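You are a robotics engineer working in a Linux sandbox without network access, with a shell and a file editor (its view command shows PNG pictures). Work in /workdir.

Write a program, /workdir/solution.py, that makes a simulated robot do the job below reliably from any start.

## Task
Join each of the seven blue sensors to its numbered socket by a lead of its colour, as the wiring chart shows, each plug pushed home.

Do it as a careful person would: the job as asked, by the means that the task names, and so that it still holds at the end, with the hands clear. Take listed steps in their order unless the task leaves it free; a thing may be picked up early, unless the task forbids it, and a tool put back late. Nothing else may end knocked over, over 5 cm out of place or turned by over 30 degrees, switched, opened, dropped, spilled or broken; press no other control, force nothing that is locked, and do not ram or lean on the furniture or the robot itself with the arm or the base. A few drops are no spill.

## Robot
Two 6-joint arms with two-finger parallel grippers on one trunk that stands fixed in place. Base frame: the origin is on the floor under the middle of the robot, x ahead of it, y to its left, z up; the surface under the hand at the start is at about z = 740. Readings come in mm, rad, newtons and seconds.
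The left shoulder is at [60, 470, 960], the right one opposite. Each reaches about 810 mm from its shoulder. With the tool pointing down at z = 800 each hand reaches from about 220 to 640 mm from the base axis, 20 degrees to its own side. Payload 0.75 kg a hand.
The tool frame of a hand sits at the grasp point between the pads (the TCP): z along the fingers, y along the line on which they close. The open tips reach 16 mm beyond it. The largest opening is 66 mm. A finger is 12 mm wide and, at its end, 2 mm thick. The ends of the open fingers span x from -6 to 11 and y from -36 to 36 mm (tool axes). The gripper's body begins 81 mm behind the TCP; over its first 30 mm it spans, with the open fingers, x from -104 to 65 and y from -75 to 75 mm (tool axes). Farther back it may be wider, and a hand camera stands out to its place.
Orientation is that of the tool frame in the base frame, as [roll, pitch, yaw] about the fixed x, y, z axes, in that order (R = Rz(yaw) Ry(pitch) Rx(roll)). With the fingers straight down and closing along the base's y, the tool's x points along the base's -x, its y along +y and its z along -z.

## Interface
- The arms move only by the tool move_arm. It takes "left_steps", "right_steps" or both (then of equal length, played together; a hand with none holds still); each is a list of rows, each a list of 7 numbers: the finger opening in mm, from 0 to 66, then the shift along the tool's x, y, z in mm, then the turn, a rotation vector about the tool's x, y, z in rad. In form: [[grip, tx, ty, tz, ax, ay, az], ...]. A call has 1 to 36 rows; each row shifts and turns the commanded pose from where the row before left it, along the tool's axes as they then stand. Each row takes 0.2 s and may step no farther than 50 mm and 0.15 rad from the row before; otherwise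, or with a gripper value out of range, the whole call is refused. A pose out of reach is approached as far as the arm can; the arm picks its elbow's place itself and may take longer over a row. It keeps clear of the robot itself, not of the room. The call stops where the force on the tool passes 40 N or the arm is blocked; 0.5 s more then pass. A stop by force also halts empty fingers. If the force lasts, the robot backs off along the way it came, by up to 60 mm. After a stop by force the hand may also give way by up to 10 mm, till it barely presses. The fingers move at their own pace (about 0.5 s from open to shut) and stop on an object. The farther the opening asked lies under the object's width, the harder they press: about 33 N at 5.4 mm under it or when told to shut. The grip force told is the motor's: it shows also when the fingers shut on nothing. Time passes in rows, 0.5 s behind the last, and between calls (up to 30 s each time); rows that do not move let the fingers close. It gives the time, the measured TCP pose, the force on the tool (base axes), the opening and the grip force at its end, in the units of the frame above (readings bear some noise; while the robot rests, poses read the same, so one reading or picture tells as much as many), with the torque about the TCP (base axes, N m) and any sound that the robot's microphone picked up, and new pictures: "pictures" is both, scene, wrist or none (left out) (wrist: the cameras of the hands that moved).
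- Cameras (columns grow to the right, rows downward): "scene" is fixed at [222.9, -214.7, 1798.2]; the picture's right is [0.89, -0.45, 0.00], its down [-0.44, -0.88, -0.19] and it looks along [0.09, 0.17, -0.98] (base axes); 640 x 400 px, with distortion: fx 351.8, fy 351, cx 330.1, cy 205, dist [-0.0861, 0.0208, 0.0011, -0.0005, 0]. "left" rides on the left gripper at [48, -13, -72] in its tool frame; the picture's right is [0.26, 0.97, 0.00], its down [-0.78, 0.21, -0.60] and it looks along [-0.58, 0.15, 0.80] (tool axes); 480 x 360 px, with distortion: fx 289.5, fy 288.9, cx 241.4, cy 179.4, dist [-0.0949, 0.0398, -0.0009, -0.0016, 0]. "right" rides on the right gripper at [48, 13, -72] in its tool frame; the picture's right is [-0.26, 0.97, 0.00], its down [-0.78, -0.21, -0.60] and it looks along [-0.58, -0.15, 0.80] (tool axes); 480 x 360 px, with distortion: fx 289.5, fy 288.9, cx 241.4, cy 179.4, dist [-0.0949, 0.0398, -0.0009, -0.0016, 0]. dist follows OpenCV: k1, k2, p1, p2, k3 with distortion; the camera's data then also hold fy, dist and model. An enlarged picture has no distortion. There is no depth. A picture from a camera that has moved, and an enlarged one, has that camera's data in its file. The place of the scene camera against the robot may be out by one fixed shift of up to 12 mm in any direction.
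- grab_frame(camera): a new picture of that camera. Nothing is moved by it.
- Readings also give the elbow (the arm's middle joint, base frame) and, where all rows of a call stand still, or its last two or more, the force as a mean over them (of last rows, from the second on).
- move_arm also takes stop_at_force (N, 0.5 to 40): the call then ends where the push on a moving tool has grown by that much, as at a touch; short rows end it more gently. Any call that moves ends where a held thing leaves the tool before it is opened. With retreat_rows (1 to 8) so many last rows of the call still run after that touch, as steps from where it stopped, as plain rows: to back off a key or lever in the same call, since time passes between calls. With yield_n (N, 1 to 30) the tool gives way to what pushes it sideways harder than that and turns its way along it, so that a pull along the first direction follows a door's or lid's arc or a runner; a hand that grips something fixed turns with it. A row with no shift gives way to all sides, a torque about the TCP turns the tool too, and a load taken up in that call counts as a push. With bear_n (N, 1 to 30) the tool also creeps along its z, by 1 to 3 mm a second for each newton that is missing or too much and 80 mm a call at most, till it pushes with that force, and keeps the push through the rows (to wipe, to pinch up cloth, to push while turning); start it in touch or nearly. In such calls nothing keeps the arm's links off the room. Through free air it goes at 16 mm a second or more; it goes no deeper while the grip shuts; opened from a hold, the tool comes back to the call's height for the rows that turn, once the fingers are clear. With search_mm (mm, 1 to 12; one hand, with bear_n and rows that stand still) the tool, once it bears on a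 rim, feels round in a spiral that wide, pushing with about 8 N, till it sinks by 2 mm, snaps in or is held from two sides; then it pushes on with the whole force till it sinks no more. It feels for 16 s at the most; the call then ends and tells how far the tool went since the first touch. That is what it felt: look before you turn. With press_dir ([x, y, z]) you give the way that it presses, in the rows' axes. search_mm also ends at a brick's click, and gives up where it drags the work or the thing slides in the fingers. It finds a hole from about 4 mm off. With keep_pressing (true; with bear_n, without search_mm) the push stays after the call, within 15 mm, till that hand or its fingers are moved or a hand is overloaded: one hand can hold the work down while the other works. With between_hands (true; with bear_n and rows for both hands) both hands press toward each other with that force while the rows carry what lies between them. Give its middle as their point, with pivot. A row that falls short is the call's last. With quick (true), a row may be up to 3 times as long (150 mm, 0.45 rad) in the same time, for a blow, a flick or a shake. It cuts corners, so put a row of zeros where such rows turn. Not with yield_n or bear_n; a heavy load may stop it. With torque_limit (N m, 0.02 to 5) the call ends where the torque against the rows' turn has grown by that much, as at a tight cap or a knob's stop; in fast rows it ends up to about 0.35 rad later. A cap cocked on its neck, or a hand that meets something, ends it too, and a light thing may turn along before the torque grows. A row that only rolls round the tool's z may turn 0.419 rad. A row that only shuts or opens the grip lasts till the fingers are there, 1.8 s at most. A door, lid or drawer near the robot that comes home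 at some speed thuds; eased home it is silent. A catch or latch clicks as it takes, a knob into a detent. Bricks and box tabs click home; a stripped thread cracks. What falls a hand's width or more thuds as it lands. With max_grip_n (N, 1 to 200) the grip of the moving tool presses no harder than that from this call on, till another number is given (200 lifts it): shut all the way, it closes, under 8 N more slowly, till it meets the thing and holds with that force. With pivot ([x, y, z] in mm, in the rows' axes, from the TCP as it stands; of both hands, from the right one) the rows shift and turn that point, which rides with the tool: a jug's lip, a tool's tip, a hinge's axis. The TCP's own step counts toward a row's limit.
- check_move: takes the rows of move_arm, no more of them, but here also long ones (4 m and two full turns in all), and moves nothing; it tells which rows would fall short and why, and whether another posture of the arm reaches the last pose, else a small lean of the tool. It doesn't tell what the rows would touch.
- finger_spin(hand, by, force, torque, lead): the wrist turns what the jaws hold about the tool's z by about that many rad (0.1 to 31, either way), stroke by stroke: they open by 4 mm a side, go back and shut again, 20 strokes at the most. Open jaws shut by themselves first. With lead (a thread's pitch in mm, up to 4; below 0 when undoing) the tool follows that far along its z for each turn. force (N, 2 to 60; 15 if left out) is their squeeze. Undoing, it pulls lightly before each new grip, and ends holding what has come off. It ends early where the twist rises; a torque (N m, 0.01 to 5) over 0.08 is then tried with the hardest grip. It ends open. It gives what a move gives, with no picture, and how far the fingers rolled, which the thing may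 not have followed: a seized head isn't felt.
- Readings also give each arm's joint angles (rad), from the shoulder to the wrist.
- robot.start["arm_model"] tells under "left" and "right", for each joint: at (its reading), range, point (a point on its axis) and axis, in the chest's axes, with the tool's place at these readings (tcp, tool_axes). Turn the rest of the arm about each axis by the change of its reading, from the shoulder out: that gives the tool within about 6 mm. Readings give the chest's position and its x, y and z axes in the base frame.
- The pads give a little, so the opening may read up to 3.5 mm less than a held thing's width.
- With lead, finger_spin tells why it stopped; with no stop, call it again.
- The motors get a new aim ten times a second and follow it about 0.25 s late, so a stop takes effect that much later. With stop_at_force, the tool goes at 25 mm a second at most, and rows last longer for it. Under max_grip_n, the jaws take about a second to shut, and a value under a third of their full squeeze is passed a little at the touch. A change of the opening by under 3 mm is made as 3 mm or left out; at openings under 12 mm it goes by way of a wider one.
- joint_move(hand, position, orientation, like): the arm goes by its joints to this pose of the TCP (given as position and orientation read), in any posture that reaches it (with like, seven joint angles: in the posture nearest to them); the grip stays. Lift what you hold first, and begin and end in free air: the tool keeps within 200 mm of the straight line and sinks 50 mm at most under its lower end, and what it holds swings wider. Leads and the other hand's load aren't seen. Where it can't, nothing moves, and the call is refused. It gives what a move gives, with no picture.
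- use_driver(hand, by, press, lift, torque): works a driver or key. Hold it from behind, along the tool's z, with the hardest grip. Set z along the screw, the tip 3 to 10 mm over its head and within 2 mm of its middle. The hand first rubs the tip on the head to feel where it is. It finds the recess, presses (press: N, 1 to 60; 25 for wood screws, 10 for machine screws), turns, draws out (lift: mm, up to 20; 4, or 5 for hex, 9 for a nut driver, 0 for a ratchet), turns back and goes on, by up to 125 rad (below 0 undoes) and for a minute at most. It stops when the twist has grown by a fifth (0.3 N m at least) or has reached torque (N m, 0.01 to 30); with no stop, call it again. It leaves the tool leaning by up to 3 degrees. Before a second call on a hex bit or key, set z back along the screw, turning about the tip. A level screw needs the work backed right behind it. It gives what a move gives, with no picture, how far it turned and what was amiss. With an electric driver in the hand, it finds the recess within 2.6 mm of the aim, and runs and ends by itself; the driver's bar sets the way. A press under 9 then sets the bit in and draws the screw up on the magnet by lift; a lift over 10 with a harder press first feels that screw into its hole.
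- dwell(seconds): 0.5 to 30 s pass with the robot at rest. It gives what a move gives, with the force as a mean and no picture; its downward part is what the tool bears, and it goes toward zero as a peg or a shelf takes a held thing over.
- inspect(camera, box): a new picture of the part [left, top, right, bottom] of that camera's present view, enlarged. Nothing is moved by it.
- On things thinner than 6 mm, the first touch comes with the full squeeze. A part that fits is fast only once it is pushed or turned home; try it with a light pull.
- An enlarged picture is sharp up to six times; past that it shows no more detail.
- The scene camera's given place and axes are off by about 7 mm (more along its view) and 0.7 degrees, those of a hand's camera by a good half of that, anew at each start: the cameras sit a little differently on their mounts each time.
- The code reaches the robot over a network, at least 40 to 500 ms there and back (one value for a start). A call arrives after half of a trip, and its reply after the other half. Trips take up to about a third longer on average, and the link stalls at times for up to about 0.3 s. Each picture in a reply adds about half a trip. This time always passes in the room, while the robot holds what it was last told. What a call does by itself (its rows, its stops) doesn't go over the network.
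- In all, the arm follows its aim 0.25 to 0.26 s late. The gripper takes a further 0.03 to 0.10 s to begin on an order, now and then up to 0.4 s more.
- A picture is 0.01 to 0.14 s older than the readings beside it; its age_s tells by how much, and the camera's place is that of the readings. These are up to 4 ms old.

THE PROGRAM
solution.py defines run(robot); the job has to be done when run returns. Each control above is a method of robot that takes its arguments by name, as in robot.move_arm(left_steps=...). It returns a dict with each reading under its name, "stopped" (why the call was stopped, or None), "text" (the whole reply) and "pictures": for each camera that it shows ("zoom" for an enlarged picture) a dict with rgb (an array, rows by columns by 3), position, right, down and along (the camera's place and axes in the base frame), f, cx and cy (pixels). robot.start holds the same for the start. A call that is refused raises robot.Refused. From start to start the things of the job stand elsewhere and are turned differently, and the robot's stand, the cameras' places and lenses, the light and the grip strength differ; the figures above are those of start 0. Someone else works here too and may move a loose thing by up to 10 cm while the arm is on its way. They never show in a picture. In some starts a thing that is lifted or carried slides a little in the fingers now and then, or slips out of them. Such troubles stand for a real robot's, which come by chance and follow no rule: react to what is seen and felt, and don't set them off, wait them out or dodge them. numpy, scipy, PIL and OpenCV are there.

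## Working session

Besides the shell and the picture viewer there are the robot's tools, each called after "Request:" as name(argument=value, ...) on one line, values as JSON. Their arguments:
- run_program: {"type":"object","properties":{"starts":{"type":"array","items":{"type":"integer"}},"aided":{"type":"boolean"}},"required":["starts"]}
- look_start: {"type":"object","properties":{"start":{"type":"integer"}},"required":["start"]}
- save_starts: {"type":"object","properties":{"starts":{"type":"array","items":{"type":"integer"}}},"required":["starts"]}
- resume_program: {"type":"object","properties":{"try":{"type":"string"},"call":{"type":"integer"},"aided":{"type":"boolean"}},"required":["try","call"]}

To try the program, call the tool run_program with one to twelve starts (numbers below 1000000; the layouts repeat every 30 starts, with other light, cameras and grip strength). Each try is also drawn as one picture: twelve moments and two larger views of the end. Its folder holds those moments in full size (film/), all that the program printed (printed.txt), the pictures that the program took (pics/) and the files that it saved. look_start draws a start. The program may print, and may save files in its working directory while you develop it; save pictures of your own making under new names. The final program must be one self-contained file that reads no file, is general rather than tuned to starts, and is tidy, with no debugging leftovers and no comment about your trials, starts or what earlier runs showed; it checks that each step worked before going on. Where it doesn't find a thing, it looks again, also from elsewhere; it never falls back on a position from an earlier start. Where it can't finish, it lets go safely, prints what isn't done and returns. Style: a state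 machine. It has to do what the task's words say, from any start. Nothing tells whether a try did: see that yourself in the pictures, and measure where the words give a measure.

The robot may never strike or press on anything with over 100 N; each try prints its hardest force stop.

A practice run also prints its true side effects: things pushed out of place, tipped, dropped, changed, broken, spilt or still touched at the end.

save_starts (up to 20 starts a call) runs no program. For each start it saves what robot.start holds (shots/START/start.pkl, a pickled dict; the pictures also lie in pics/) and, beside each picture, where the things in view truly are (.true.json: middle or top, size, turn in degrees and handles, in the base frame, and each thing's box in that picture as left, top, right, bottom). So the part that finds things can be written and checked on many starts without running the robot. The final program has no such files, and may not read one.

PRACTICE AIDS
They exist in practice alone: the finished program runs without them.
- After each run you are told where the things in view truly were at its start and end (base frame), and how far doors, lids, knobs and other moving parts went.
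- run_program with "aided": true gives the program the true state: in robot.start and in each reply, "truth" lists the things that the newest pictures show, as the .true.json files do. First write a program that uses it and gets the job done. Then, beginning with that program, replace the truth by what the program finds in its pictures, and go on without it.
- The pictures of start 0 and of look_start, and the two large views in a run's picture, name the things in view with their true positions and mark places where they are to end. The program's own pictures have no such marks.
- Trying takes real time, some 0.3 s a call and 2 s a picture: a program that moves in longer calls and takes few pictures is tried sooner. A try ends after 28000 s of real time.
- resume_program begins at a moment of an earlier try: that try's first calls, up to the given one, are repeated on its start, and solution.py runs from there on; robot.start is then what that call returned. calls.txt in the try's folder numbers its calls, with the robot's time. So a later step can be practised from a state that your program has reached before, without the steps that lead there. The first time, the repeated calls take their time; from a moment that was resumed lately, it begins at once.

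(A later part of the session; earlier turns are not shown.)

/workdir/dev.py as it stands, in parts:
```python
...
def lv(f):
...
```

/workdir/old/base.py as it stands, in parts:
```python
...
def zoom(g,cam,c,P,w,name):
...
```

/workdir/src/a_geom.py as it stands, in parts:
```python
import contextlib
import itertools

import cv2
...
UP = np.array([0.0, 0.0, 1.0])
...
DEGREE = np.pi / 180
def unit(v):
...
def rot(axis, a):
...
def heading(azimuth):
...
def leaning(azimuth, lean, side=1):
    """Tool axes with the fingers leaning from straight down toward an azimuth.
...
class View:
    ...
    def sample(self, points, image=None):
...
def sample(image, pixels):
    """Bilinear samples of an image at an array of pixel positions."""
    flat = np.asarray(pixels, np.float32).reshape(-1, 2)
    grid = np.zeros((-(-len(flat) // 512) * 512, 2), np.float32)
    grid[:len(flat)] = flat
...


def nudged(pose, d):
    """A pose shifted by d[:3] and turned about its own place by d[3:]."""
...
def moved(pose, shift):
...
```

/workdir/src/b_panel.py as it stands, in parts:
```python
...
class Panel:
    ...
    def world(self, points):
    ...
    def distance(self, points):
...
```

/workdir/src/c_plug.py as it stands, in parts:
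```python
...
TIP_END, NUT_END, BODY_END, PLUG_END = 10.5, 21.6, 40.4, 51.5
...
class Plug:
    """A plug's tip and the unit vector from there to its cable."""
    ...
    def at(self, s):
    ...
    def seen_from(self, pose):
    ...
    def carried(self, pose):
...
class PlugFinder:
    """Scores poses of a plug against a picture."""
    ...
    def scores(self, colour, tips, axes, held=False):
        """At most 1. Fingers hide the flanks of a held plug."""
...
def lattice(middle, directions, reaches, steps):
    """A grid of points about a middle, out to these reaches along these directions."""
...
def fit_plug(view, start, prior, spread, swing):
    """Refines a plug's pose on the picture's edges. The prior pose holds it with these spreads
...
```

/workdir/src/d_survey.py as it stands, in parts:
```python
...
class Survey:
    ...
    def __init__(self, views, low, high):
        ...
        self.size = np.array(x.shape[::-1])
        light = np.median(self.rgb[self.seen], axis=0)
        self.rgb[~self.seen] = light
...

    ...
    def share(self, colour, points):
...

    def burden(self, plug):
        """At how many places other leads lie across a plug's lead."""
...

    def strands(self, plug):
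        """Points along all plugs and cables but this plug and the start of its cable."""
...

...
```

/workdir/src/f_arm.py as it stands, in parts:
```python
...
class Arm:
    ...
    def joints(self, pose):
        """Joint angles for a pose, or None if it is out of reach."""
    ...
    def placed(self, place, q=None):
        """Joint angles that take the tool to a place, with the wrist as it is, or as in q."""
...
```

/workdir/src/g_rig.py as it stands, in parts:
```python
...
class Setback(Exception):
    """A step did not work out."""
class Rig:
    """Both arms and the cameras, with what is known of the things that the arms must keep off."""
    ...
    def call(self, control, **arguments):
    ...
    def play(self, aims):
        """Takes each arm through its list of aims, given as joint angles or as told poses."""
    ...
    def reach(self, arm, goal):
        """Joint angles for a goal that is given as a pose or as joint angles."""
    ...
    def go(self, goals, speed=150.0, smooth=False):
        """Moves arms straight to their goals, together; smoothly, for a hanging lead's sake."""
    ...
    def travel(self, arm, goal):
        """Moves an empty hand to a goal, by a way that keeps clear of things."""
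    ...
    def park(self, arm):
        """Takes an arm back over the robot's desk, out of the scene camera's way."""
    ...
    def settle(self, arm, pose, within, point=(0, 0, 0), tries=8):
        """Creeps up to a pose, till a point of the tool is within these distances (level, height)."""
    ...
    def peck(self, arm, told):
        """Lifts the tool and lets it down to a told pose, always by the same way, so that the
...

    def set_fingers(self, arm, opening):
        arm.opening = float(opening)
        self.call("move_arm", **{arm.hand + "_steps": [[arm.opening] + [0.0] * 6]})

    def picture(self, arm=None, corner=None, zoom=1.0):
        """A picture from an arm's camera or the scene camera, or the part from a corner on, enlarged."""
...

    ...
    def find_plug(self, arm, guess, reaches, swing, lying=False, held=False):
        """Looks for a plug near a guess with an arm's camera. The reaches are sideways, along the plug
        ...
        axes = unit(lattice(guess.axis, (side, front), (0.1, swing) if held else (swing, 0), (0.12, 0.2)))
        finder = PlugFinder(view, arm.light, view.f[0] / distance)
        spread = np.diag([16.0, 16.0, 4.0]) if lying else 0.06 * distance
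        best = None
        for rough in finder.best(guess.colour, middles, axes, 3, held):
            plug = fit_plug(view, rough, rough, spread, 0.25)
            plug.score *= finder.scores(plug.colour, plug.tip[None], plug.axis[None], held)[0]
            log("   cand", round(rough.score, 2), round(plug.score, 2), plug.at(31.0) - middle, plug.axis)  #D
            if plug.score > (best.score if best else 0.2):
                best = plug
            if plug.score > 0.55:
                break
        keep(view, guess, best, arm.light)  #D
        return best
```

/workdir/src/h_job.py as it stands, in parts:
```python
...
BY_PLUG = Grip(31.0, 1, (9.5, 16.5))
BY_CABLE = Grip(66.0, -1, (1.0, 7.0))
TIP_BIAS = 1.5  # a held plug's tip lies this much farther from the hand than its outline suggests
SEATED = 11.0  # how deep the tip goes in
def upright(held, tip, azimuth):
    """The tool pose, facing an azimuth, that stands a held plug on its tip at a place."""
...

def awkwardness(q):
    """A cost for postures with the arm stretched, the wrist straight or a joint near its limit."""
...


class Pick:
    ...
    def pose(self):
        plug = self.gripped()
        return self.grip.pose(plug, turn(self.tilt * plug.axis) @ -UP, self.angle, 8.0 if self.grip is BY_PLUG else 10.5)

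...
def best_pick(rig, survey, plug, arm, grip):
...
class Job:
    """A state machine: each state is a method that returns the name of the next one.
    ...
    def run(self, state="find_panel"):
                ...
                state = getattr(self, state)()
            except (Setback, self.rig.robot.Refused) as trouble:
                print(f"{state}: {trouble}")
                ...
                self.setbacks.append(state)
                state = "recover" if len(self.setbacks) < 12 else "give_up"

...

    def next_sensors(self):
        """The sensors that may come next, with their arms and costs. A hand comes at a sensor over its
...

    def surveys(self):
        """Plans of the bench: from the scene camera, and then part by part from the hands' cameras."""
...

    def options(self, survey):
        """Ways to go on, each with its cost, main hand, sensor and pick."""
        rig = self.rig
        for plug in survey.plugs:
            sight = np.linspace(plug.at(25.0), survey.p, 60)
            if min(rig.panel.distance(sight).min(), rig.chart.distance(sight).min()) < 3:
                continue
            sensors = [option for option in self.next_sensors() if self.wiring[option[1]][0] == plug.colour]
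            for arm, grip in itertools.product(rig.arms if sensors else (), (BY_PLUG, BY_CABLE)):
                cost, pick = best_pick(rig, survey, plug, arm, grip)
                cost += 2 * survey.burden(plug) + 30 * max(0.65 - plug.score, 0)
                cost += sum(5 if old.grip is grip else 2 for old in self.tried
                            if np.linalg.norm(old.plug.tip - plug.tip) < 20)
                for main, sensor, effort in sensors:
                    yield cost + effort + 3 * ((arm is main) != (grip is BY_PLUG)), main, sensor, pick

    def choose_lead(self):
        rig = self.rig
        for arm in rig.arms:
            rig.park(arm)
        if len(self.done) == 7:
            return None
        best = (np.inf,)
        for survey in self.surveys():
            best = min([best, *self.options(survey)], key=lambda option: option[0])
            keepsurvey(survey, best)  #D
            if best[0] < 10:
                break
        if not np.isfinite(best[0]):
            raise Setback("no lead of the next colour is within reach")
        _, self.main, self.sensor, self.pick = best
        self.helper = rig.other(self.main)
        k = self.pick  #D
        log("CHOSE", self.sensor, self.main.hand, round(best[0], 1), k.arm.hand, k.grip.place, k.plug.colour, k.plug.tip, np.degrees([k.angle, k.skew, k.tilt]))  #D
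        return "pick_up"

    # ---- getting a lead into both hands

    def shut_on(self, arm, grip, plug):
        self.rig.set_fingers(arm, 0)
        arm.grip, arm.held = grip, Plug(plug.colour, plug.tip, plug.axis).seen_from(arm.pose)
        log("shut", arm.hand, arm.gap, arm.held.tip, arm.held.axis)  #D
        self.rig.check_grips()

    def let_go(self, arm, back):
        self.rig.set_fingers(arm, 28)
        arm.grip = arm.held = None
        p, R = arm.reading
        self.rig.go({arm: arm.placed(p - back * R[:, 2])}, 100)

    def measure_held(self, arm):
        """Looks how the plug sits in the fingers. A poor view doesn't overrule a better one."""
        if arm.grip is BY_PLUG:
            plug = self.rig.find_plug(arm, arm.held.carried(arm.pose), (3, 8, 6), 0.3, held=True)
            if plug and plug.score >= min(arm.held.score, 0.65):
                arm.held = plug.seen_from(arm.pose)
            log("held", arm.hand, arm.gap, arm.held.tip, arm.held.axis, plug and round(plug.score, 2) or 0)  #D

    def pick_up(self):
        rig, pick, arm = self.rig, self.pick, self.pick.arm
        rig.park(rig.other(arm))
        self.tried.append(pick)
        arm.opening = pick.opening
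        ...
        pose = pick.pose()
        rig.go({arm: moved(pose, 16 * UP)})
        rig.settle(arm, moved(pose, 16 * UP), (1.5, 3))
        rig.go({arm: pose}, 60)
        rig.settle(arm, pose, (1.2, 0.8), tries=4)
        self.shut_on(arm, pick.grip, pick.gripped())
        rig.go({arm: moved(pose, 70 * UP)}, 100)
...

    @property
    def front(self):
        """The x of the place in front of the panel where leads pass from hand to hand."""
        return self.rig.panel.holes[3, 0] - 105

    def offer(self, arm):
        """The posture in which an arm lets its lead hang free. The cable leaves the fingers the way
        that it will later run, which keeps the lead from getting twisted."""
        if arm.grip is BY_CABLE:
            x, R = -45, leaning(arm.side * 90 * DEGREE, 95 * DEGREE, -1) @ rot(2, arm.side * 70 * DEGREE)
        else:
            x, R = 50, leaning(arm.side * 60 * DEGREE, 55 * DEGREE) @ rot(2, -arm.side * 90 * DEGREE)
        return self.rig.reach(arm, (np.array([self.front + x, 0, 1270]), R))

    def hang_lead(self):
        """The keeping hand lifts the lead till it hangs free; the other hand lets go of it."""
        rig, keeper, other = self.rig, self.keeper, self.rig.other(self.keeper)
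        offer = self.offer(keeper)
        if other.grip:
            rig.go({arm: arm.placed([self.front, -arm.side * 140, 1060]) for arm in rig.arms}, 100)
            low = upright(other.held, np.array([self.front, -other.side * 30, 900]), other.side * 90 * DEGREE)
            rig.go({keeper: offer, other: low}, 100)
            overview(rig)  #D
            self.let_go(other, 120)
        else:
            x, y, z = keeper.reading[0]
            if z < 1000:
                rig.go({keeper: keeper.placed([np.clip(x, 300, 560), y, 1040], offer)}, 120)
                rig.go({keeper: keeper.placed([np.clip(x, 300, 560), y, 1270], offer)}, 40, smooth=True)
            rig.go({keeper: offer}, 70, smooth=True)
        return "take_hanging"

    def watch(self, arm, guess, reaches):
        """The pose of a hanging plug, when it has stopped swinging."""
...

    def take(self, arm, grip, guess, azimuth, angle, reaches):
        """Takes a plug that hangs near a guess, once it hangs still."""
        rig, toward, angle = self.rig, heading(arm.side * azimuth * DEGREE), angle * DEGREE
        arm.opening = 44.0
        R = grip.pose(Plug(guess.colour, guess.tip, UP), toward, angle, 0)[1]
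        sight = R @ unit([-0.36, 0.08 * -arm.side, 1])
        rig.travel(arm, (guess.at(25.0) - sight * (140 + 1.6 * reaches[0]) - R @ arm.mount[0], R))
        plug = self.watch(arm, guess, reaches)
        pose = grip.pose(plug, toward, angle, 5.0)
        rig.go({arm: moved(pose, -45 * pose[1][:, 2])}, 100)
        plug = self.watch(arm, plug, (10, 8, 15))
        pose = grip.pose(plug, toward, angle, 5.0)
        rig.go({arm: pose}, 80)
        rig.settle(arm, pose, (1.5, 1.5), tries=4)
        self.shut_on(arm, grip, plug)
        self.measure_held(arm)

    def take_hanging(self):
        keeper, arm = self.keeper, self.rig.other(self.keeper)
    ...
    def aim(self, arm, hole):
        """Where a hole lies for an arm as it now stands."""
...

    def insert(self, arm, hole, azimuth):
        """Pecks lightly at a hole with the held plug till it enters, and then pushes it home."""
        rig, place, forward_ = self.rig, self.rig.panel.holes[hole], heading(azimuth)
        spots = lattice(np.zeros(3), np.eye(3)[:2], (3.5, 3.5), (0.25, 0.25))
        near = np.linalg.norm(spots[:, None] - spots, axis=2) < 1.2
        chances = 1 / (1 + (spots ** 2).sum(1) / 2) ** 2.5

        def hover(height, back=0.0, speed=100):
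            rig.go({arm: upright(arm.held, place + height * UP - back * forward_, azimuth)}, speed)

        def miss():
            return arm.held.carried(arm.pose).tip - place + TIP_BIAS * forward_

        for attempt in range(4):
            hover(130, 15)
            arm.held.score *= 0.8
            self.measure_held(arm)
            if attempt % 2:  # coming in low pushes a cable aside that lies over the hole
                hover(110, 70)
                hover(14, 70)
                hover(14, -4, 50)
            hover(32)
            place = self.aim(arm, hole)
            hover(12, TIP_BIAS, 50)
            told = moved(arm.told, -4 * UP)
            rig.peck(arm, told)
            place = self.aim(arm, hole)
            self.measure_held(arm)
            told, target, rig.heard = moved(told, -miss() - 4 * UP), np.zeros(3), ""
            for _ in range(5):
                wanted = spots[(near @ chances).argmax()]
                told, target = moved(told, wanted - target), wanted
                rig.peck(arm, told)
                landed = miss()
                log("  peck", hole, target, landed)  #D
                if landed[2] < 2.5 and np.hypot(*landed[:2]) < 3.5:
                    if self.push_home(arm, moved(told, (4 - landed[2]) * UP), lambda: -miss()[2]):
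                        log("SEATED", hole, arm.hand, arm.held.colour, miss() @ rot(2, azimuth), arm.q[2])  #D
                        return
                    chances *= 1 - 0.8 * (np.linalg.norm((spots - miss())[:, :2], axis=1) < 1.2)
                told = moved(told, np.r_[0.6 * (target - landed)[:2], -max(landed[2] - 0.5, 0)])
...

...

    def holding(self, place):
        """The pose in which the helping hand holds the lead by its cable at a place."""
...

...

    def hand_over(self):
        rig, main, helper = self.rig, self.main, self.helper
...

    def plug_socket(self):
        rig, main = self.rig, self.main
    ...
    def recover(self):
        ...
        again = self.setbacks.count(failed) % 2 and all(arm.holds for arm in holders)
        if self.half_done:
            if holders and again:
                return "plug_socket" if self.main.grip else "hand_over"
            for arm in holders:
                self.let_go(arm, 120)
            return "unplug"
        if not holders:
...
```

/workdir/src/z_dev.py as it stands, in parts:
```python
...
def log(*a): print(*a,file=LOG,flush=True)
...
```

```bash
cd /workdir && rm src/zz_exp.py && python3 - <<'E'
import re
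def sub(f,a,b,n=1):
    s=open(f).read(); assert s.count(a)>=1,(f,a); open(f,'w').write(s.replace(a,b,n))
def between(f,a,b,new):
    s=open(f).read(); i=s.index(a); j=s.index(b,i); open(f,'w').write(s[:i]+new+s[j:])
# geometry
sub('src/a_geom.py','grid = np.zeros((-(-len(flat) // 512) * 512, 2), np.float32)','grid = np.zeros(((len(flat) // 512 + 1) * 512, 2), np.float32)')
sub('src/a_geom.py','import contextlib\n','import contextlib\nimport functools\n')
# rig
between('src/g_rig.py','    def set_fingers','    def picture','''    def set_fingers(self, arm, opening):
        arm.opening = float(opening)
        self.play({arm: [arm.told]})

''')
between('src/g_rig.py','        finder = PlugFinder(view, arm.light','        keep(view','''        spread = np.diag([16.0, 16.0, 4.0]) if lying else 0.06 * distance
        best = None
        for exposure in (1.0, 1.5, 0.7):
            finder = PlugFinder(view, exposure * arm.light, view.f[0] / distance)
            for rough in finder.best(guess.colour, middles, axes, 3, held):
                if best and best.score > 0.55:
                    break
                plug = fit_plug(view, rough, rough, spread, 0.25)
                plug.score *= finder.scores(plug.colour, plug.tip[None], plug.axis[None], held)[0]
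                log("   cand", exposure, round(rough.score, 2), round(plug.score, 2), plug.at(31.0) - middle, plug.axis)  #D
                if plug.score > (best.score if best else 0.2):
                    best = plug
            if best and best.score > 0.55:
                break
''')
# survey
between('src/d_survey.py','    def burden','    def strands','''    def leads(self, plugs):
        """These plugs, grouped by the cables that join them."""
        def apart(a, b):
            return np.linalg.norm(a.cable[-14:] - b.at(PLUG_END)[:2], axis=1).min()

        pairs = sorted(((min(apart(a, b), apart(b, a)), a, b) for a, b in itertools.combinations(plugs, 2)
                        if a.colour == b.colour), key=lambda pair: pair[0])
        leads, single = [], list(plugs)
        for gap, a, b in pairs:
            if gap < 25 and a in single and b in single:
                leads.append((a, b))
                single = [plug for plug in single if plug not in (a, b)]
        return leads + [(plug,) for plug in single if plug.score > 0.55 or not leads]

    def crossings(self, top, under):
        """At how many places one lead lies across another."""
        def course(lead):
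            ways = [np.vstack([plug.at(np.arange(0.0, PLUG_END, 5))[:, :2], plug.cable[:len(plug.cable) // len(lead)]])
                    for plug in lead]
            return np.vstack([ndimage.zoom(way, (5, 1), order=1)[::step] for way, step in zip(ways, (1, -1))])

        if top[0].colour == under[0].colour:
            return 0
        way = course(under)
        covered = np.linalg.norm(way[:, None] - course(top), axis=2).min(1) < 4
        covered &= self.share(top[0].colour, way) > 0.6
        covered[np.r_[:12, -12:0]] &= top[0].colour != "black"
        return ndimage.label(ndimage.binary_closing(covered, np.ones(5)))[1]

''')
sub('src/d_survey.py','''        light = np.median(self.rgb[self.seen], axis=0)''','''        if self.seen.mean() < 0.01:
            raise Setback("the bench isn't in view")
        light = np.median(self.rgb[self.seen], axis=0)''')
J='src/h_job.py'
sub(J,'8.0 if self.grip is BY_PLUG else 10.5)','10.0 if self.grip is BY_PLUG else 8.5)')
sub(J,'TIP_BIAS = 1.5  #','TIP_BIAS = 1.7  #')
between(J,'    def next_sensors','    def surveys','''    def next_sensors(self, done):
        """The sensors that may come next, with their arms and costs. A hand comes at a sensor over its
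        empty neighbours, so the row is filled from within outward."""
        left, right = self.rig.arms
        if done:
            return [(arm, k, 0.0) for arm, k in ((left, min(done) - 1), (right, max(done) + 1)) if 0 <= k < 7]
        costs = [[self.effort(arm, k) for k in range(7)] for arm in (left, right)]
        return [(arm, k, sum(costs[0][:k]) + sum(costs[1][k + 1:]) + costs[a][k])
                for a, arm in enumerate((left, right)) for k in range(7)]

''')
between(J,'    def options','        if not np.isfinite(best[0])','''    def options(self, survey):
        """Ways to go on, each with its cost, main hand, sensor and pick. A lead that is lifted from
        under another drags that along, so the cost looks ahead for an order that avoids this."""
        rig, done = self.rig, frozenset(self.done)

        def in_view(plug):
            sight = np.linspace(plug.at(25.0), survey.p, 60)
            return min(rig.panel.distance(sight).min(), rig.chart.distance(sight).min()) > 3

        leads = frozenset(survey.leads([plug for plug in survey.plugs if in_view(plug)]))
        crossings = functools.cache(survey.crossings)

        def tangle(lead, sensor, done, leads):
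            return 2 * sum(crossings(top, lead) for top in leads) + ahead(done | {sensor}, leads - {lead})

        @functools.cache
        def ahead(done, leads):
            return min((tangle(lead, k, done, leads) for _, k, _ in self.next_sensors(done) for lead in leads
                        if lead[0].colour == self.wiring[k][0]), default=0)

        sensors = self.next_sensors(done)
        for lead, arm, grip in itertools.product(leads, rig.arms, (BY_PLUG, BY_CABLE)):
            fitting = [option for option in sensors if self.wiring[option[1]][0] == lead[0].colour]
            for plug in lead if fitting else ():
                cost, pick = best_pick(rig, survey, plug, arm, grip)
                cost += 30 * max(0.65 - plug.score, 0)
                cost += sum(5 if old.grip is grip else 2 for old in self.tried
                            if np.linalg.norm(old.plug.tip - plug.tip) < 20)
                for main, sensor, effort in fitting:
                    swap = (arm is main) != (grip is BY_PLUG)
                    yield cost + effort + 3 * swap + tangle(lead, sensor, done, leads), main, sensor, pick
        log("leads", *[f"{l[0].colour[0]}{len(l)}" + "".join(f"<{t[0].colour[0]}{crossings(t, l)}" for t in leads if crossings(t, l)) for l in leads])  #D

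    def choose_lead(self):
        rig = self.rig
        for arm in rig.arms:
            rig.park(arm)
        if len(self.done) == 7:
            return None
        best = (np.inf,)
        for survey in self.surveys():
            best = min([best, *self.options(survey)], key=lambda option: option[0])
            keepsurvey(survey, best)  #D
            if best[0] < 14:
                break
''')
between(J,'    def shut_on','    def pick_up','''    def shut_on(self, arm, grip, plug):
        arm.grip, arm.held = grip, Plug(plug.colour, plug.tip, plug.axis).seen_from(arm.pose)
        self.rig.set_fingers(arm, 0)
        log("shut", arm.hand, arm.gap, arm.held.tip, arm.held.axis)  #D

    def let_go(self, arm, back):
        arm.grip = arm.held = None
        self.rig.set_fingers(arm, 28)
        p, R = arm.reading
        self.rig.go({arm: arm.placed(p - back * R[:, 2])}, 100)

    def measure_held(self, arm):
        """Looks how the plug sits in the fingers. A poor view doesn't overrule a better one."""
        if arm.grip is not BY_PLUG:
            return
        for reaches, swing in (((3, 8, 6), 0.3), ((3, 16, 12), 0.9)):
            plug = self.rig.find_plug(arm, arm.held.carried(arm.pose), reaches, swing, held=True)
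            if plug and plug.score >= min(arm.held.score, 0.65):
                arm.held = plug.seen_from(arm.pose)
            log("held", arm.hand, arm.gap, arm.held.tip, arm.held.axis, plug and round(plug.score, 2) or 0)  #D
            if arm.held.score > 0.45:
                break

''')
sub(J,'''        rig.go({arm: moved(pose, 16 * UP)})
        rig.settle(arm, moved(pose, 16 * UP), (1.5, 3))
        rig.go({arm: pose}, 60)
        rig.settle(arm, pose, (1.2, 0.8), tries=4)
''','''        for height in (18, 7):
            rig.go({arm: moved(pose, height * UP)}, 100)
            rig.settle(arm, moved(pose, height * UP), (1.2, 1.0), tries=5)
        rig.go({arm: pose}, 60)
        log("down", arm.pose[0] - pose[0])  #D
''')
sub(J,'''        return self.rig.panel.holes[3, 0] - 105
''','''        row = self.rig.panel.holes[3, 0]
        return np.clip(280, row - 105, row - 80)
''')
sub(J,'''        return self.rig.reach(arm, (np.array([self.front + x, 0, 1270]), R))
''','''        postures = (arm.joints((np.array([self.front + x - back, 0, 1270]), R)) for back in range(0, 160, 10))
        return self.rig.reach(arm, next((q for q in postures if q is not None and q[2] > 0.45), None))
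''')
between(J,'    def take(self','        plug = self.watch(arm, guess, reaches)','''    def take(self, arm, grip, guess, azimuth, angle, reaches):
        """Takes a plug that hangs near a guess, once it hangs still."""
        rig, angle = self.rig, angle * DEGREE

        def outlook(aside, share):
            toward = heading(arm.side * (azimuth + aside) * DEGREE)
            gripping = grip.pose(Plug(guess.colour, guess.tip, UP), toward, angle, 5.0)
            sight = gripping[1] @ unit([-0.36, 0.08 * -arm.side, 1]) * (140 + share * 1.6 * reaches[0])
            pose = guess.at(25.0) - sight - gripping[1] @ arm.mount[0], gripping[1]
            strain = awkwardness(arm.joints(pose)) + awkwardness(arm.joints(gripping))
            return 0.2 * strain + abs(aside) / 15 + 2 * (1 - share), toward, pose

        _, toward, pose = min(itertools.starmap(outlook, itertools.product((0, 15, -15, 30, -30), (1, 0.6))),
                              key=lambda option: option[0])
        log("take", round(_, 1), toward)  #D
        arm.opening = 44.0
        rig.travel(arm, pose)
''')
between(J,'    def insert','    def holding','''    def insert(self, arm, hole, azimuth):
        """Pecks lightly at a hole with the held plug till it enters, and then pushes it home. Each
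        touch may shift the plug in the fingers, so it is measured anew for each peck."""
        rig, place, ahead = self.rig, self.rig.panel.holes[hole], heading(azimuth)
        spots = lattice(np.zeros(3), np.eye(3)[:2], (3.5, 3.5), (0.25, 0.25))
        near = np.linalg.norm(spots[:, None] - spots, axis=2) < 1.2
        chances = 1 / (1 + (spots ** 2).sum(1) / 2) ** 2.5

        def hover(height, back=0.0, speed=100):
            rig.go({arm: upright(arm.held, place + height * UP - back * ahead, azimuth)}, speed)

        def miss(along=0.0):
            return arm.held.carried(arm.pose).at(along) - along * UP - place + TIP_BIAS * ahead

        hindered = False
        for attempt in range(12):
            hover(130 if attempt == 0 or hindered else 32, 15)
            arm.held.score = min(0.8 * arm.held.score, 0.5)
            self.measure_held(arm)
            if not sits_well(arm.held):
                raise Setback("the plug has shifted in the fingers")
            if hindered:  # coming in low pushes a cable aside that lies over the hole
                hover(110, 70)
                hover(14, 70)
                hover(14, -4, 50)
            hover(32)
            place = self.aim(arm, hole)
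            hover(12, TIP_BIAS, 50)
            told = moved(arm.told, -4 * UP)
            rig.peck(arm, told)
            place = self.aim(arm, hole)
            self.measure_held(arm)
            target, rig.heard = spots[(near @ chances).argmax()], ""
            told = moved(told, target - miss() - 3.5 * UP)
            rig.peck(arm, told)
            landed = miss()
            log("  peck", hole, target, landed)  #D
            hindered = landed[2] > 1 or np.linalg.norm((landed - target)[:2]) > 2.5 or attempt % 4 == 3
            if landed[2] < 2.5 and np.hypot(*landed[:2]) < 3.5:
                depth = self.push_home(arm, moved(told, (3.5 - landed[2]) * UP), miss, (target + landed) / 2)
                if "snap" in rig.heard:
                    log("SEATED", hole, arm.hand, arm.held.colour, miss() @ rot(2, azimuth), arm.q[2])  #D
                    return
                if depth < 4:
                    chances *= 1 - 0.6 * (np.linalg.norm((spots - landed)[:, :2], axis=1) < 1.2)
                else:
                    arm.held.score = 0.35
            snap(rig, arm, "fail")  #D
        raise Setback("the plug doesn't go home")

    def push_home(self, arm, touching, miss, middle):
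        """Pushes harder and harder while the plug is in the hole, till it snaps, and keeps the plug
        upright over the hole's middle meanwhile. At the told pose touching, the plug's tip is level
        with the hole's rim. Returns how deep it got."""
        rig = self.rig
        for force, least in ((5, 1.7), (10, 4.3), (14, 0), (17, 0), (20, 0)):
            rig.press(arm, moved(touching, -min(2 - miss()[2], 10.5) * UP), -force * UP)
            depth, tilt = -miss()[2], np.cross(arm.held.carried(arm.pose).axis, UP)
            log("    push", force, round(depth, 1), (miss(31.0) - middle)[:2], np.degrees(arm.held.carried(arm.pose).axis[:2]), rig.heard)  #D
            if "snap" in rig.heard or depth < least:
                break
            touching = nudged(touching, np.r_[0.8 * (middle - miss(31.0))[:2], 0, 0.7 * tilt])
        if depth > 1.7:
            tilt = np.cross(arm.held.carried(arm.pose).axis, UP)
            rig.press(arm, moved(touching, -depth * UP), 2 * UP)
        return depth

''')
sub(J,'''def awkwardness(q):''','''def sits_well(held):
    """Whether a plug lies so in the fingers that it can be pushed home."""
    free = ([11, 0, 16] - held.tip) @ held.axis
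    return free > SEATED + 0.5 and 38 * DEGREE < np.arccos(-held.axis[2]) < 76 * DEGREE and held.axis[0] < 0


def awkwardness(q):''')
between(J,'    def hand_over','    def plug_socket','''    @property
    def passing_place(self):
        """Where the cable's free end is held for the main hand while the other end is in the sensor."""
        top = self.rig.panel.holes[7 + self.sensor] + 44 * UP
        y = -self.main.side * np.clip(-self.main.side * top[1], -60, 150)
        return np.array([top[0] - 200, y, top[2] + np.sqrt(max(265 ** 2 - 200 ** 2 - (y - top[1]) ** 2, 130 ** 2))])

    def hand_over(self):
        rig, main, helper, place = self.rig, self.main, self.helper, self.passing_place
        waiting = place - 35 * UP - 130 * heading(main.side * 35 * DEGREE)
        rig.travel(main, (waiting, leaning(main.side * 20 * DEGREE, 55 * DEGREE)))
        rig.go({helper: self.holding(place)}, 100)
        self.take(main, BY_PLUG, helper.held.carried(helper.pose), 20, 58, (14, 12, 15))
        return "plug_socket"

    def hand_back(self):
        """The helping hand takes the cable again, so that the main hand can take the plug anew."""
        rig, main, helper = self.rig, self.main, self.helper
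        rig.go({main: upright(main.held, self.passing_place - BY_CABLE.place * UP, main.side * 20 * DEGREE)}, 100)
        main.held.score = 0.3
        self.measure_held(main)
        plug = main.held.carried(main.pose)
        pose = BY_CABLE.pose(plug, self.holding(self.passing_place)[1][:, 2], 80 * DEGREE, 3.0)
        helper.opening = 28.0
        rig.travel(helper, moved(pose, -110 * pose[1][:, 2]))
        rig.go({helper: pose}, 60)
        rig.settle(helper, pose, (1.5, 1.5), tries=4)
        self.shut_on(helper, BY_CABLE, plug)
        self.let_go(main, 110)
        return "hand_over"

''')
between(J,'        if self.half_done:\n            if holders','            for arm in holders:','''        if self.half_done:
            if holders and all(arm.holds for arm in holders) and self.setbacks.count(failed) < 4:
                if not self.main.grip:
                    return "hand_over"
                return "hand_back" if failed == "plug_socket" and not self.helper.grip else "plug_socket"
''')
sub(J,'''            except (Setback, self.rig.robot.Refused) as trouble:''','''            except (Setback, self.rig.robot.Refused, np.linalg.LinAlgError, cv2.error) as trouble:''')
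sub(J,'''state = "recover" if len(self.setbacks) < 12 else "give_up"''','''state = "recover" if len(self.setbacks) < 14 and self.setbacks.count("choose_lead") < 3 else "give_up"''')
sub(J,'''            tilt = np.cross(arm.held.carried(arm.pose).axis, UP)
            rig.press(arm, moved(touching, -depth * UP), 2 * UP)''','''            rig.press(arm, moved(touching, -depth * UP), 2 * UP)''')
E
python3 --version; cat > src/zz_exp.py <<'E'
_press=Rig.press
def press(self,arm,told,force):
    _press(self,arm,told,force)
    if force[2]<-12:
        r=self.call('move_arm',pictures='wrist',**{arm.hand+'_steps':[[0.]*7]}); mid=arm.held.carried(arm.pose).at(30.)
        t=min([t for t in r['truth'] if t['name'].endswith('plug')],key=lambda t:np.linalg.norm(t['centre']-mid)); log('      T',t['centre'],t['tilt'])
Rig.press=press
_insert=Job.insert
def insert(self,arm,hole,azimuth):
    rig=self.rig
    for k in range(7):
        _insert(self,arm,hole,azimuth)
        told=arm.told; z=arm.pose[0][2]
        for force in (8,12,15,18,21):
            rig.press(arm,moved(told,(arm.pose[0][2]-z+3)*UP),force*UP)
            if 'pop' in rig.heard: break
        log('PULLED',force,rig.heard); rig.go({arm:arm.placed(arm.reading[0]+60*UP)},60)
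        if k==3:
            self.hand_back(); self.hand_over(); self.let_go(self.helper,120); rig.park(self.helper)
    raise ValueError('end')
Job.insert=insert
E
./mk 0 040_start69 580
```

```text
Python 3.13.15
runs/040_start69/c0580_plug_socket.ck
1907 solution.py
```

Request:
resume_program(try="040_start69", call=580, aided=true)

```text
start 69: the program ran to its end; ended at 1628 s after 502 calls; force stops 8, the hardest at 40 N; side effects: none; picture: runs/043_start69/film.png
truly, at the start (base frame, mm): yellow sensor lead middle [352.0, 97.0, 743.0]; yellow plug middle [341.0, -18.0, 747.0], turned 3.0 degrees; yellow plug middle [381.0, -15.0, 747.0], turned -175.0 degrees; yellow sensor lead middle [300.0, -369.0, 742.0]; yellow plug middle [328.0, -256.0, 747.0], turned -25.0 degrees; yellow plug middle [364.0, -273.0, 747.0], turned -25.0 degrees; orange sensor lead middle [441.0, 223.0, 743.0]; orange plug middle [429.0, 108.0, 747.0], turned 3.0 degrees; orange plug middle [469.0, 111.0, 747.0], turned -175.0 degrees; black sensor lead middle [473.0, -478.0, 743.0]; black plug middle [452.0, -364.0, 747.0], turned -180.0 degrees; black plug middle [492.0, -363.0, 747.0], turned 2.0 degrees; orange sensor lead middle [520.0, 178.0, 743.0]; orange plug middle [501.0, 64.0, 747.0], turned 0.0 degrees; orange plug middle [541.0, 65.0, 747.0], turned -178.0 degrees; black sensor lead middle [607.0, 222.0, 743.0]
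truly, at the end (base frame, mm): yellow sensor lead middle [562.0, -116.0, 864.0]; yellow plug middle [470.0, -106.0, 797.0], turned 79.0 degrees; yellow plug middle [585.0, -19.0, 812.0], turned 125.0 degrees; yellow sensor lead middle [300.0, -369.0, 742.0]; yellow plug middle [328.0, -256.0, 747.0], turned -25.0 degrees; yellow plug middle [364.0, -273.0, 747.0], turned -25.0 degrees; orange sensor lead middle [568.0, -189.0, 864.0]; orange plug middle [471.0, -194.0, 798.0], turned 78.0 degrees; orange plug middle [585.0, -107.0, 812.0], turned 139.0 degrees; black sensor lead middle [550.0, -64.0, 889.0]; black plug middle [585.0, -150.0, 811.0], turned 90.0 degrees; black plug middle [469.0, -62.0, 797.0], turned 81.0 degrees; orange sensor lead middle [390.0, -28.0, 752.0]; orange plug middle [305.0, -29.0, 747.0], turned 17.0 degrees; orange plug middle [385.0, -145.0, 747.0], turned 86.0 degrees; black sensor lead middle [607.0, 222.0, 743.0]
plug_socket: the plug has shifted in the fingers
plug_socket: the plug has shifted in the fingers
plug_socket: the left hand doesn't hold the lead
hand_back: the left hand doesn't hold the lead
plug_socket: the plug has shifted in the fingers
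hang_lead: the arm was stopped (stopped in row 11 (right hand): the force on the tool passed its limit at 40 N (the readings are from after the stop); the commanded pose is now the measured one)
plug_sensor: the arm was stopped (stopped in row 3 (right hand): the force on the tool passed its limit at 40 N (the readings are from after the stop); the commanded pose is now the measured one)
recover: the arm was stopped (stopped in row 4 (right hand): the force on the tool passed its limit at 40 N (the readings are from after the stop); the commanded pose is now the measured one)
recover: the arm was stopped (stopped in row 4 (right hand): the force on the tool passed its limit at 40 N (the readings are from after the stop); the commanded pose is now the measured one)
recover: the arm was stopped (stopped in row 4 (right hand): the force on the tool passed its limit at 40 N (the readings are from after the stop); the commanded pose is now the measured one)
recover: the arm was stopped (stopped in row 4 (right hand): the force on the tool passed its limit at 40 N (the readings are from after the stop); the commanded pose is now the measured one)
recover: the arm was stopped (stopped in row 4 (right hand): the force on the tool passed its limit at 40 N (the readings are from after the stop); the commanded pose is now the measured one)
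recover: the arm was stopped (stopped in row 4 (right hand): the force on the tool passed its limit at 40 N (the readings are from after the stop); the commanded pose is now the measured one)
plug_sensor: the left hand doesn't hold the lead
Not done: the leads of the sensors [5, 6, 7] from the left
done [0, 1, 2, 3] t1628#1082 707
```

```bash
cd /workdir && cat > pk <<'E'
#!/bin/bash
cat runs/$1*/log.txt | grep -v "cand\|^   p[0-9]\|^sight\|^  File\|^    [a-oq-z^]\|^watch" | sed 's/right //; s/  */ /g; s/\[ /[/g; s/ \]/]/g; s/heard: //; s/\(\.[0-9]\)[0-9]\b/\1/g' | cut -c1-${3:-110} | tr '\n' ';' | sed 's/; push /|/g; s/; T / T/g' | tr ';' '\n' | sed -n "${2:-1,\$}p"
E
chmod +x pk; ./pk 043_start69 | grep -v "^held" | head -50; grep "^held" runs/043_start69/log.txt | awk 'NR%3==0' | cut -c12-70 | head -12
```

```text
== plug_socket t0#580
 peck 6 [0.0 0.0 0.0] [-0.4 -0.0 -2.9]|5 4.9 [-0.5 0.1] [0.7 0.1] |10 6.3 [-0.2 0.1] [0.6 -0.0]  T[469.0, -282.0, 800.0] 3|14 7.8 [0.1 0.0] [0.1 -0.2]  T[469.0, -282.0, 799.0] 3|17 8.9 [-0.1 0.0] [0.4 -0.2]  T[469.0, -282.0, 797.0] 4|20 11.9 [-0.1 -0.0] [0.6 -0.3] snap
SEATED 6 orange [-0.3 -0.0 -11.4] 2.2986828795636836
NOTE t965#605 move_arm None ['pop']
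PULLED 15 snapheard: pop
 peck 6 [0.0 0.0 0.0] [-0.0 -0.0 -2.7]|5 3.6 [-0.0 0.0] [-0.0 -0.1] |10 6.4 [0.3 0.0] [0.7 -0.3]  T[469.0, -282.0, 797.0] 3|14 10.8 [-0.3 -0.3] [0.8 -0.2] snap
SEATED 6 orange [-0.7 -0.0 -10.9] 2.3188506344300315
NOTE t988#622 move_arm None ['pop']
PULLED 12 snapheard: pop
 peck 6 [0.0 0.0 0.0] [0.1 0.3 -2.7]|5 5.3 [0.0 -0.0] [0.3 -0.1] |10 6.8 [0.2 0.1] [0.4 -0.0]  T[470.0, -282.0, 797.0] 0|14 11.7 [0.3 0.0] [0.7 -0.2] snap
SEATED 6 orange [0.2 0.3 -11.3] 2.319944904010525
NOTE t1009#639 move_arm None ['pop']
PULLED 12 snapheard: pop
SETBACK the plug has shifted in the fingers | l [-150.0 242.0 1087.0] 27.8 r [443.0 -279.0 946.0] 13.2
== recover t1013#644
== hand_back t1013#644
shut left 1.9 [-62.3 3.3 15.9] [0.9 -0.0 -0.1]
== hand_over t1033#656
take 0.0 [0.9 0.3 0.0]
shut 13.2 [29.3 -1.4 21.6] [-0.8 0.0 -0.5]
== plug_socket t1046#669
 peck 6 [0.0 0.0 0.0] [0.4 0.2 -2.1]|5 3.3 [-0.0 -0.2] [0.0 -0.3] |10 6.2 [0.1 0.0] [0.5 -0.2]  T[469.0, -282.0, 797.0] 3|14 11.4 [-0.4 -0.2] [0.8 -0.1] snap
SEATED 6 orange [-0.1 0.0 -11.4] 2.3253549685030324
NOTE t1079#689 move_arm None ['pop']
PULLED 12 snapheard: pop
 peck 6 [0.0 0.0 0.0] [0.3 0.1 -2.4]|5 3.5 [-0.1 -0.1] [-0.4 -0.2] |10 6.7 [0.4 -0.1] [0.5 -0.1]  T[470.0, -282.0, 797.0] 1|14 11.8 [0.1 -0.3] [1.0 -0.3] snap
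SEATED 6 orange [-0.2 -0.0 -11.3] 2.3272670572132568
NOTE t1100#706 move_arm None ['pop']
PULLED 12 snapheard: pop
SETBACK the plug has shifted in the fingers | l [-150.0 243.0 1088.0] 27.8 r [442.0 -280.0 948.0] 13.2
== recover t1105#711
== hand_back t1105#711
shut left 1.6 [-62.7 0.3 15.3] [0.9 0.0 -0.1]
== hand_over t1123#719
take 0.0 [0.9 0.3 0.0]
shut 13.2 [28.1 -0.3 21.9] [-0.8 0.0 -0.5]
== plug_socket t1134#732
 peck 6 [0.0 0.0 0.0] [-0.6 0.2 -2.0]|5 3.1 [-0.0 -0.1] [0.3 0.1] |10 5.5 [-0.2 -0.3] [0.8 -0.2]  T[469.0, -282.0, 801.0] 3|14 7.4 [0.0 -0.1] [0.5 -0.3]  T[469.0, -282.0, 797.0] 3|17 11.3 [-0.1 0.0] [0.6 0.0] snap
SEATED 6 orange [-0.5 -0.1 -11.0] 2.3047691993431125
NOTE t1171#756 move_arm None ['pop']
PULLED 18 snapheard: pop
 peck 6 [0.0 0.0 0.0] [1.7 0.9 -1.3]|5 1.4 [0.6 0.2] [-0.5 -0.3] 
 peck 6 [0.0 0.0 0.0] [0.0 0.3 -2.6]|5 3.9 [-0.0 -0.1] [-0.0 -0.5] |10 6.2 [0.4 -0.0] [0.7 -0.3]  T[470.0, -282.0, 801.0] 1|14 7.6 [0.3 -0.2] [0.6 -0.3]  T[469.0, -282.0, 797.0] 2|17 11.6 [-0.2 -0.2] [0.7 -0.1] snap
SEATED 6 orange [-0.3 0.0 -11.1] 2.3255137262766894
NOTE t1207#787 move_arm None ['pop']
PULLED 15 snapheard: pop
 peck 6 [0.0 0.0 0.0] [0.0 0.2 -2.2]|5 4.6 [0.0 0.0] [-0.0 -0.3] |10 6.4 [0.1 -0.0] [0.2 -0.2]  T[470.0, -282.0, 797.0] 0|14 11.2 [0.5 0.2] [0.8 -0.0] snap
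SEATED 6 orange [0.1 0.2 -11.0] 2.3232201834005104
NOTE t1229#804 move_arm None ['pop']
PULLED 12 snapheard: pop
13.2 [30.8 0.41 17.6] [-0.92 -0.00 -0.40] 0.74
13.2 [31.6 0.15 15.3] [-0.95 0.01 -0.32] 0.9
13.2 [30.3 0.35 24.0] [-0.86 -0.01 -0.51] 0.92
13.2 [33.3 0.32 17.2] [-0.95 -0.00 -0.31] 0.79
13.2 [34.0 0.34 14.7] [-0.97 0.00 -0.24] 0.92
13.2 [27.0 0.48 24.4] [-0.84 -0.01 -0.54] 0.82
13.2 [28.7 0.22 21.3] [-0.90 0.00 -0.44] 0.8
13.2 [29.6 0.32 19.2] [-0.93 -0.00 -0.37] 0.9
13.2 [30.9 0.44 14.6] [-0.95 0.00 -0.32] 0.75
13.2 [32.6 -1.40 24.3] [-0.83 0.04 -0.56] 0.59
13.2 [30.7 0.42 23.9] [-0.85 -0.01 -0.53] 0.74
13.2 [31.3 0.75 22.6] [-0.87 -0.01 -0.50] 0.86
```

```bash
cd /workdir && ./pk 043_start69 '1,$' 150 | grep -v "^held\|^SEATED\|^PULL\|pop'" | sed -n '38,80p' | cut -c1-150 | sed 's/the force on the tool.*//'; grep -A1 SETBACK runs/043_start69/log.txt | grep "^   p" | tr -d '\n'
```

```text
shut 13.5 [26.9 -0.8 21.3] [-0.8 -0.0 -0.5]
 pull 10 [-1.7 3.0 3.9] eard: popthud
 pull 15 [-1.8 2.9 5.1] eard: popthud
 pull 20 [-1.4 3.1 7.2] eard: popthud
 pull 25 [7.8 7.5 42.9] eard: thudpop
== hang_lead t1332#876
NOTE t1335#877 move_arm stopped in row 11 (hand): 
 the commanded
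SETBACK the arm was stopped (stopped in row 11 (hand): 
 the comm
== recover t1335#879
== hang_lead t1336#880
== take_hanging t1348#883
take 0.0 [0.0 -1.0 0.0]
shut left 1.1 [-66.5 -7.7 10.6] [0.9 0.0 -0.1]
== plug_sensor t1372#900
 peck 11 [0.0 0.0 0.0] [0.7 -0.9 -2.2]|5 3.7 [0.3 -0.1] [0.0 0.2] |10 6.3 [0.7 0.4] [0.1 0.4]  T[586.0, -193.0, 815.0] 3|14 7.3 [1.3 1.4] [-0.2 -0.2] 
NOTE t1404#924 move_arm stopped in row 3 (hand): 
 the commanded 
SETBACK the arm was stopped (stopped in row 3 (hand): 
 the comma
== recover t1404#927
NOTE t1406#928 move_arm stopped in row 4 (hand): 
 the commanded 
SETBACK the arm was stopped (stopped in row 4 (hand): 
 the comma
== recover t1406#931
NOTE t1408#932 move_arm stopped in row 4 (hand): 
 the commanded 
SETBACK the arm was stopped (stopped in row 4 (hand): 
 the comma
== recover t1408#935
NOTE t1409#936 move_arm stopped in row 4 (hand): 
 the commanded 
SETBACK the arm was stopped (stopped in row 4 (hand): 
 the comma
== recover t1409#939
NOTE t1411#940 move_arm stopped in row 4 (hand): 
 the commanded 
SETBACK the arm was stopped (stopped in row 4 (hand): 
 the comma
== recover t1411#943
NOTE t1412#944 move_arm stopped in row 4 (hand): 
   p146   p160   p182   p186   p189   p192   p205   p208   p211   p214   p217   p220   p223   p248
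```

```bash
cd /workdir && ls runs/043_start69/p*_x.pkl | sed 's/.*\/p//; s/_x.pkl//' | tr '\n' ' '; python3 show.py 043_start69 x 191,192,203,204,205,206,208,223 4 470; ./lg 043_start69 '1,$' 400 | grep SETBACK | sed 's/.*|//' | sed -n 6,14p
```

```text
145 146 159 160 180 181 182 184 185 186 188 189 191 192 203 204 205 206 207 208 209 210 211 212 213 214 215 216 217 218 219 220 221 222 223 246 247 248 8
 l [-150.0 242.0 1087.0] 28.1 r [551.0 -187.0 943.0] 13.0
 l [429.0 -47.0 971.0] 1.1 r [575.0 -198.0 827.0] 13.2
 l [429.0 -47.0 971.0] 1.1 r [574.0 -197.0 827.0] 13.2
 l [429.0 -47.0 971.0] 1.1 r [574.0 -197.0 827.0] 13.2
 l [429.0 -47.0 971.0] 1.1 r [574.0 -197.0 828.0] 13.2
 l [430.0 -47.0 971.0] 1.1 r [574.0 -197.0 828.0] 13.2
 l [430.0 -47.0 971.0] 1.1 r [573.0 -197.0 828.0] 13.2
 l [429.0 -47.0 971.0] 1.1 r [573.0 -198.0 828.0] 13.2
 l [372.0 -42.0 1029.0] 28.1 r [373.0 -153.0 981.0] 13.2
```

View /workdir/v/a.png

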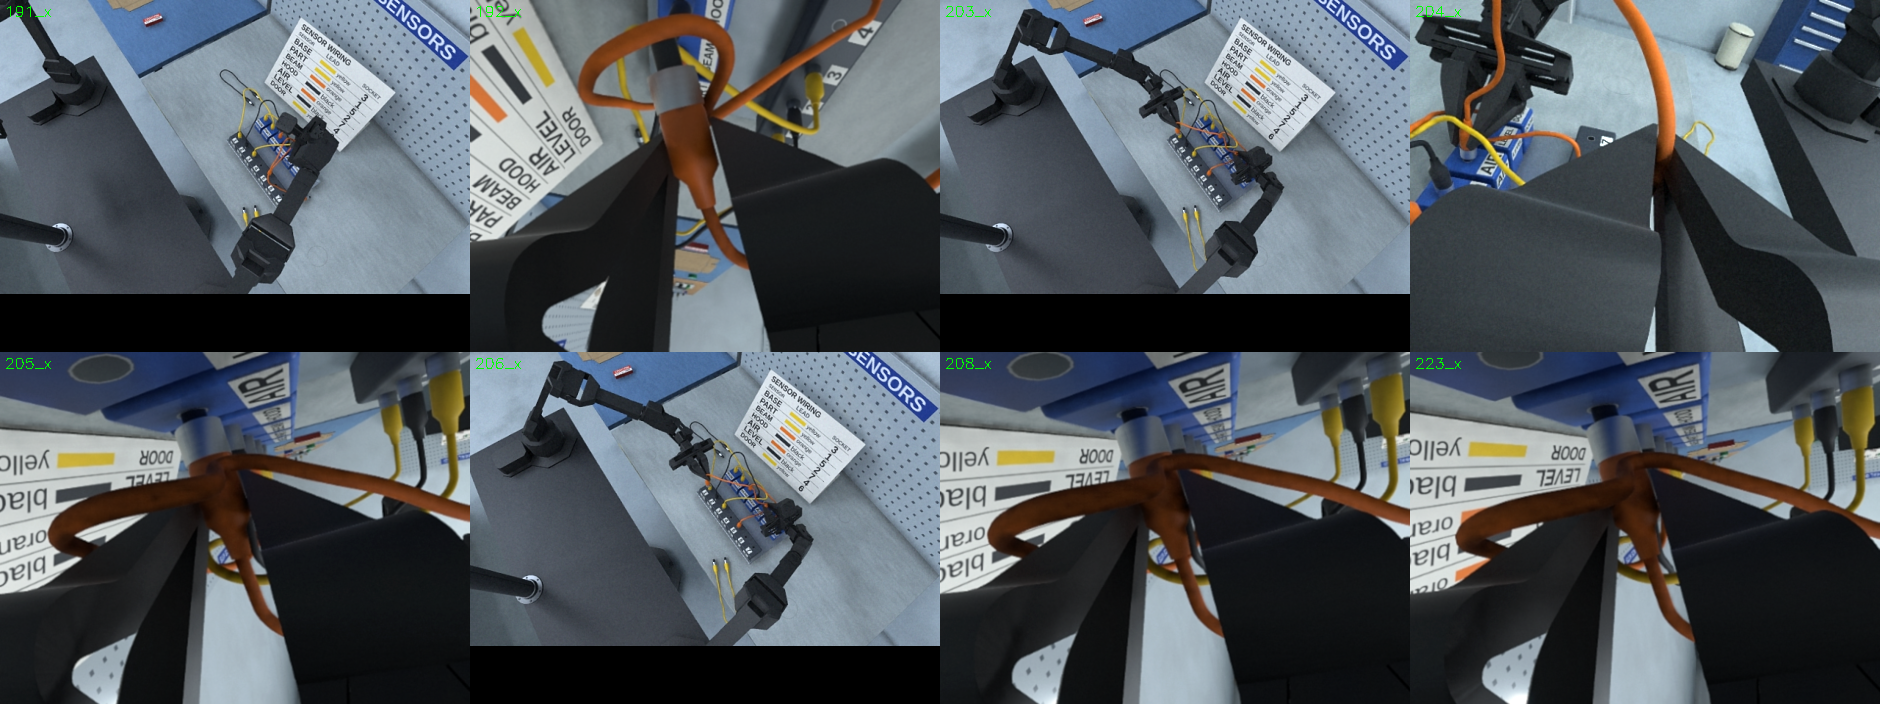

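```bash
cd /workdir && ls runs/038_start62 | grep -v "\.ck\|\.pkl\|^s[0-9]"; python3 - <<'E'
from dev import *
ims=[]
for s in (61,62,63,64,65,68,69):
    v=lv(sorted(glob.glob(f'runs/038_start{s}/p*_s.pkl'))[-1]); P=v.panel
    x,y=np.meshgrid(np.arange(170,-130,-0.8),np.arange(260,-260,-0.8),indexing='ij')
    pts=P.world(np.dstack([x,y,np.full(x.shape,830.)])); im=v.sample(pts)[:,:,::-1]; im=np.clip(im*(130/np.median(im)),0,255).astype(np.uint8).copy()
    o=' '.join(f"{w[1]}{w[2][0]}{w[4][0]}{w[5][0]}" for w in [l.split() for l in open(f'runs/038_start{s}/log.txt')] if w and w[0]=='CHOSE')
    cv2.putText(im,f'{s} {o}',(4,18),0,.55,(0,0,255),2); ims.append(im)
sheet(ims[:6],'v/a.png',3)
E
```

```text
calls.txt
film
film.png
log.txt
pics
printed.txt
solution.py
```

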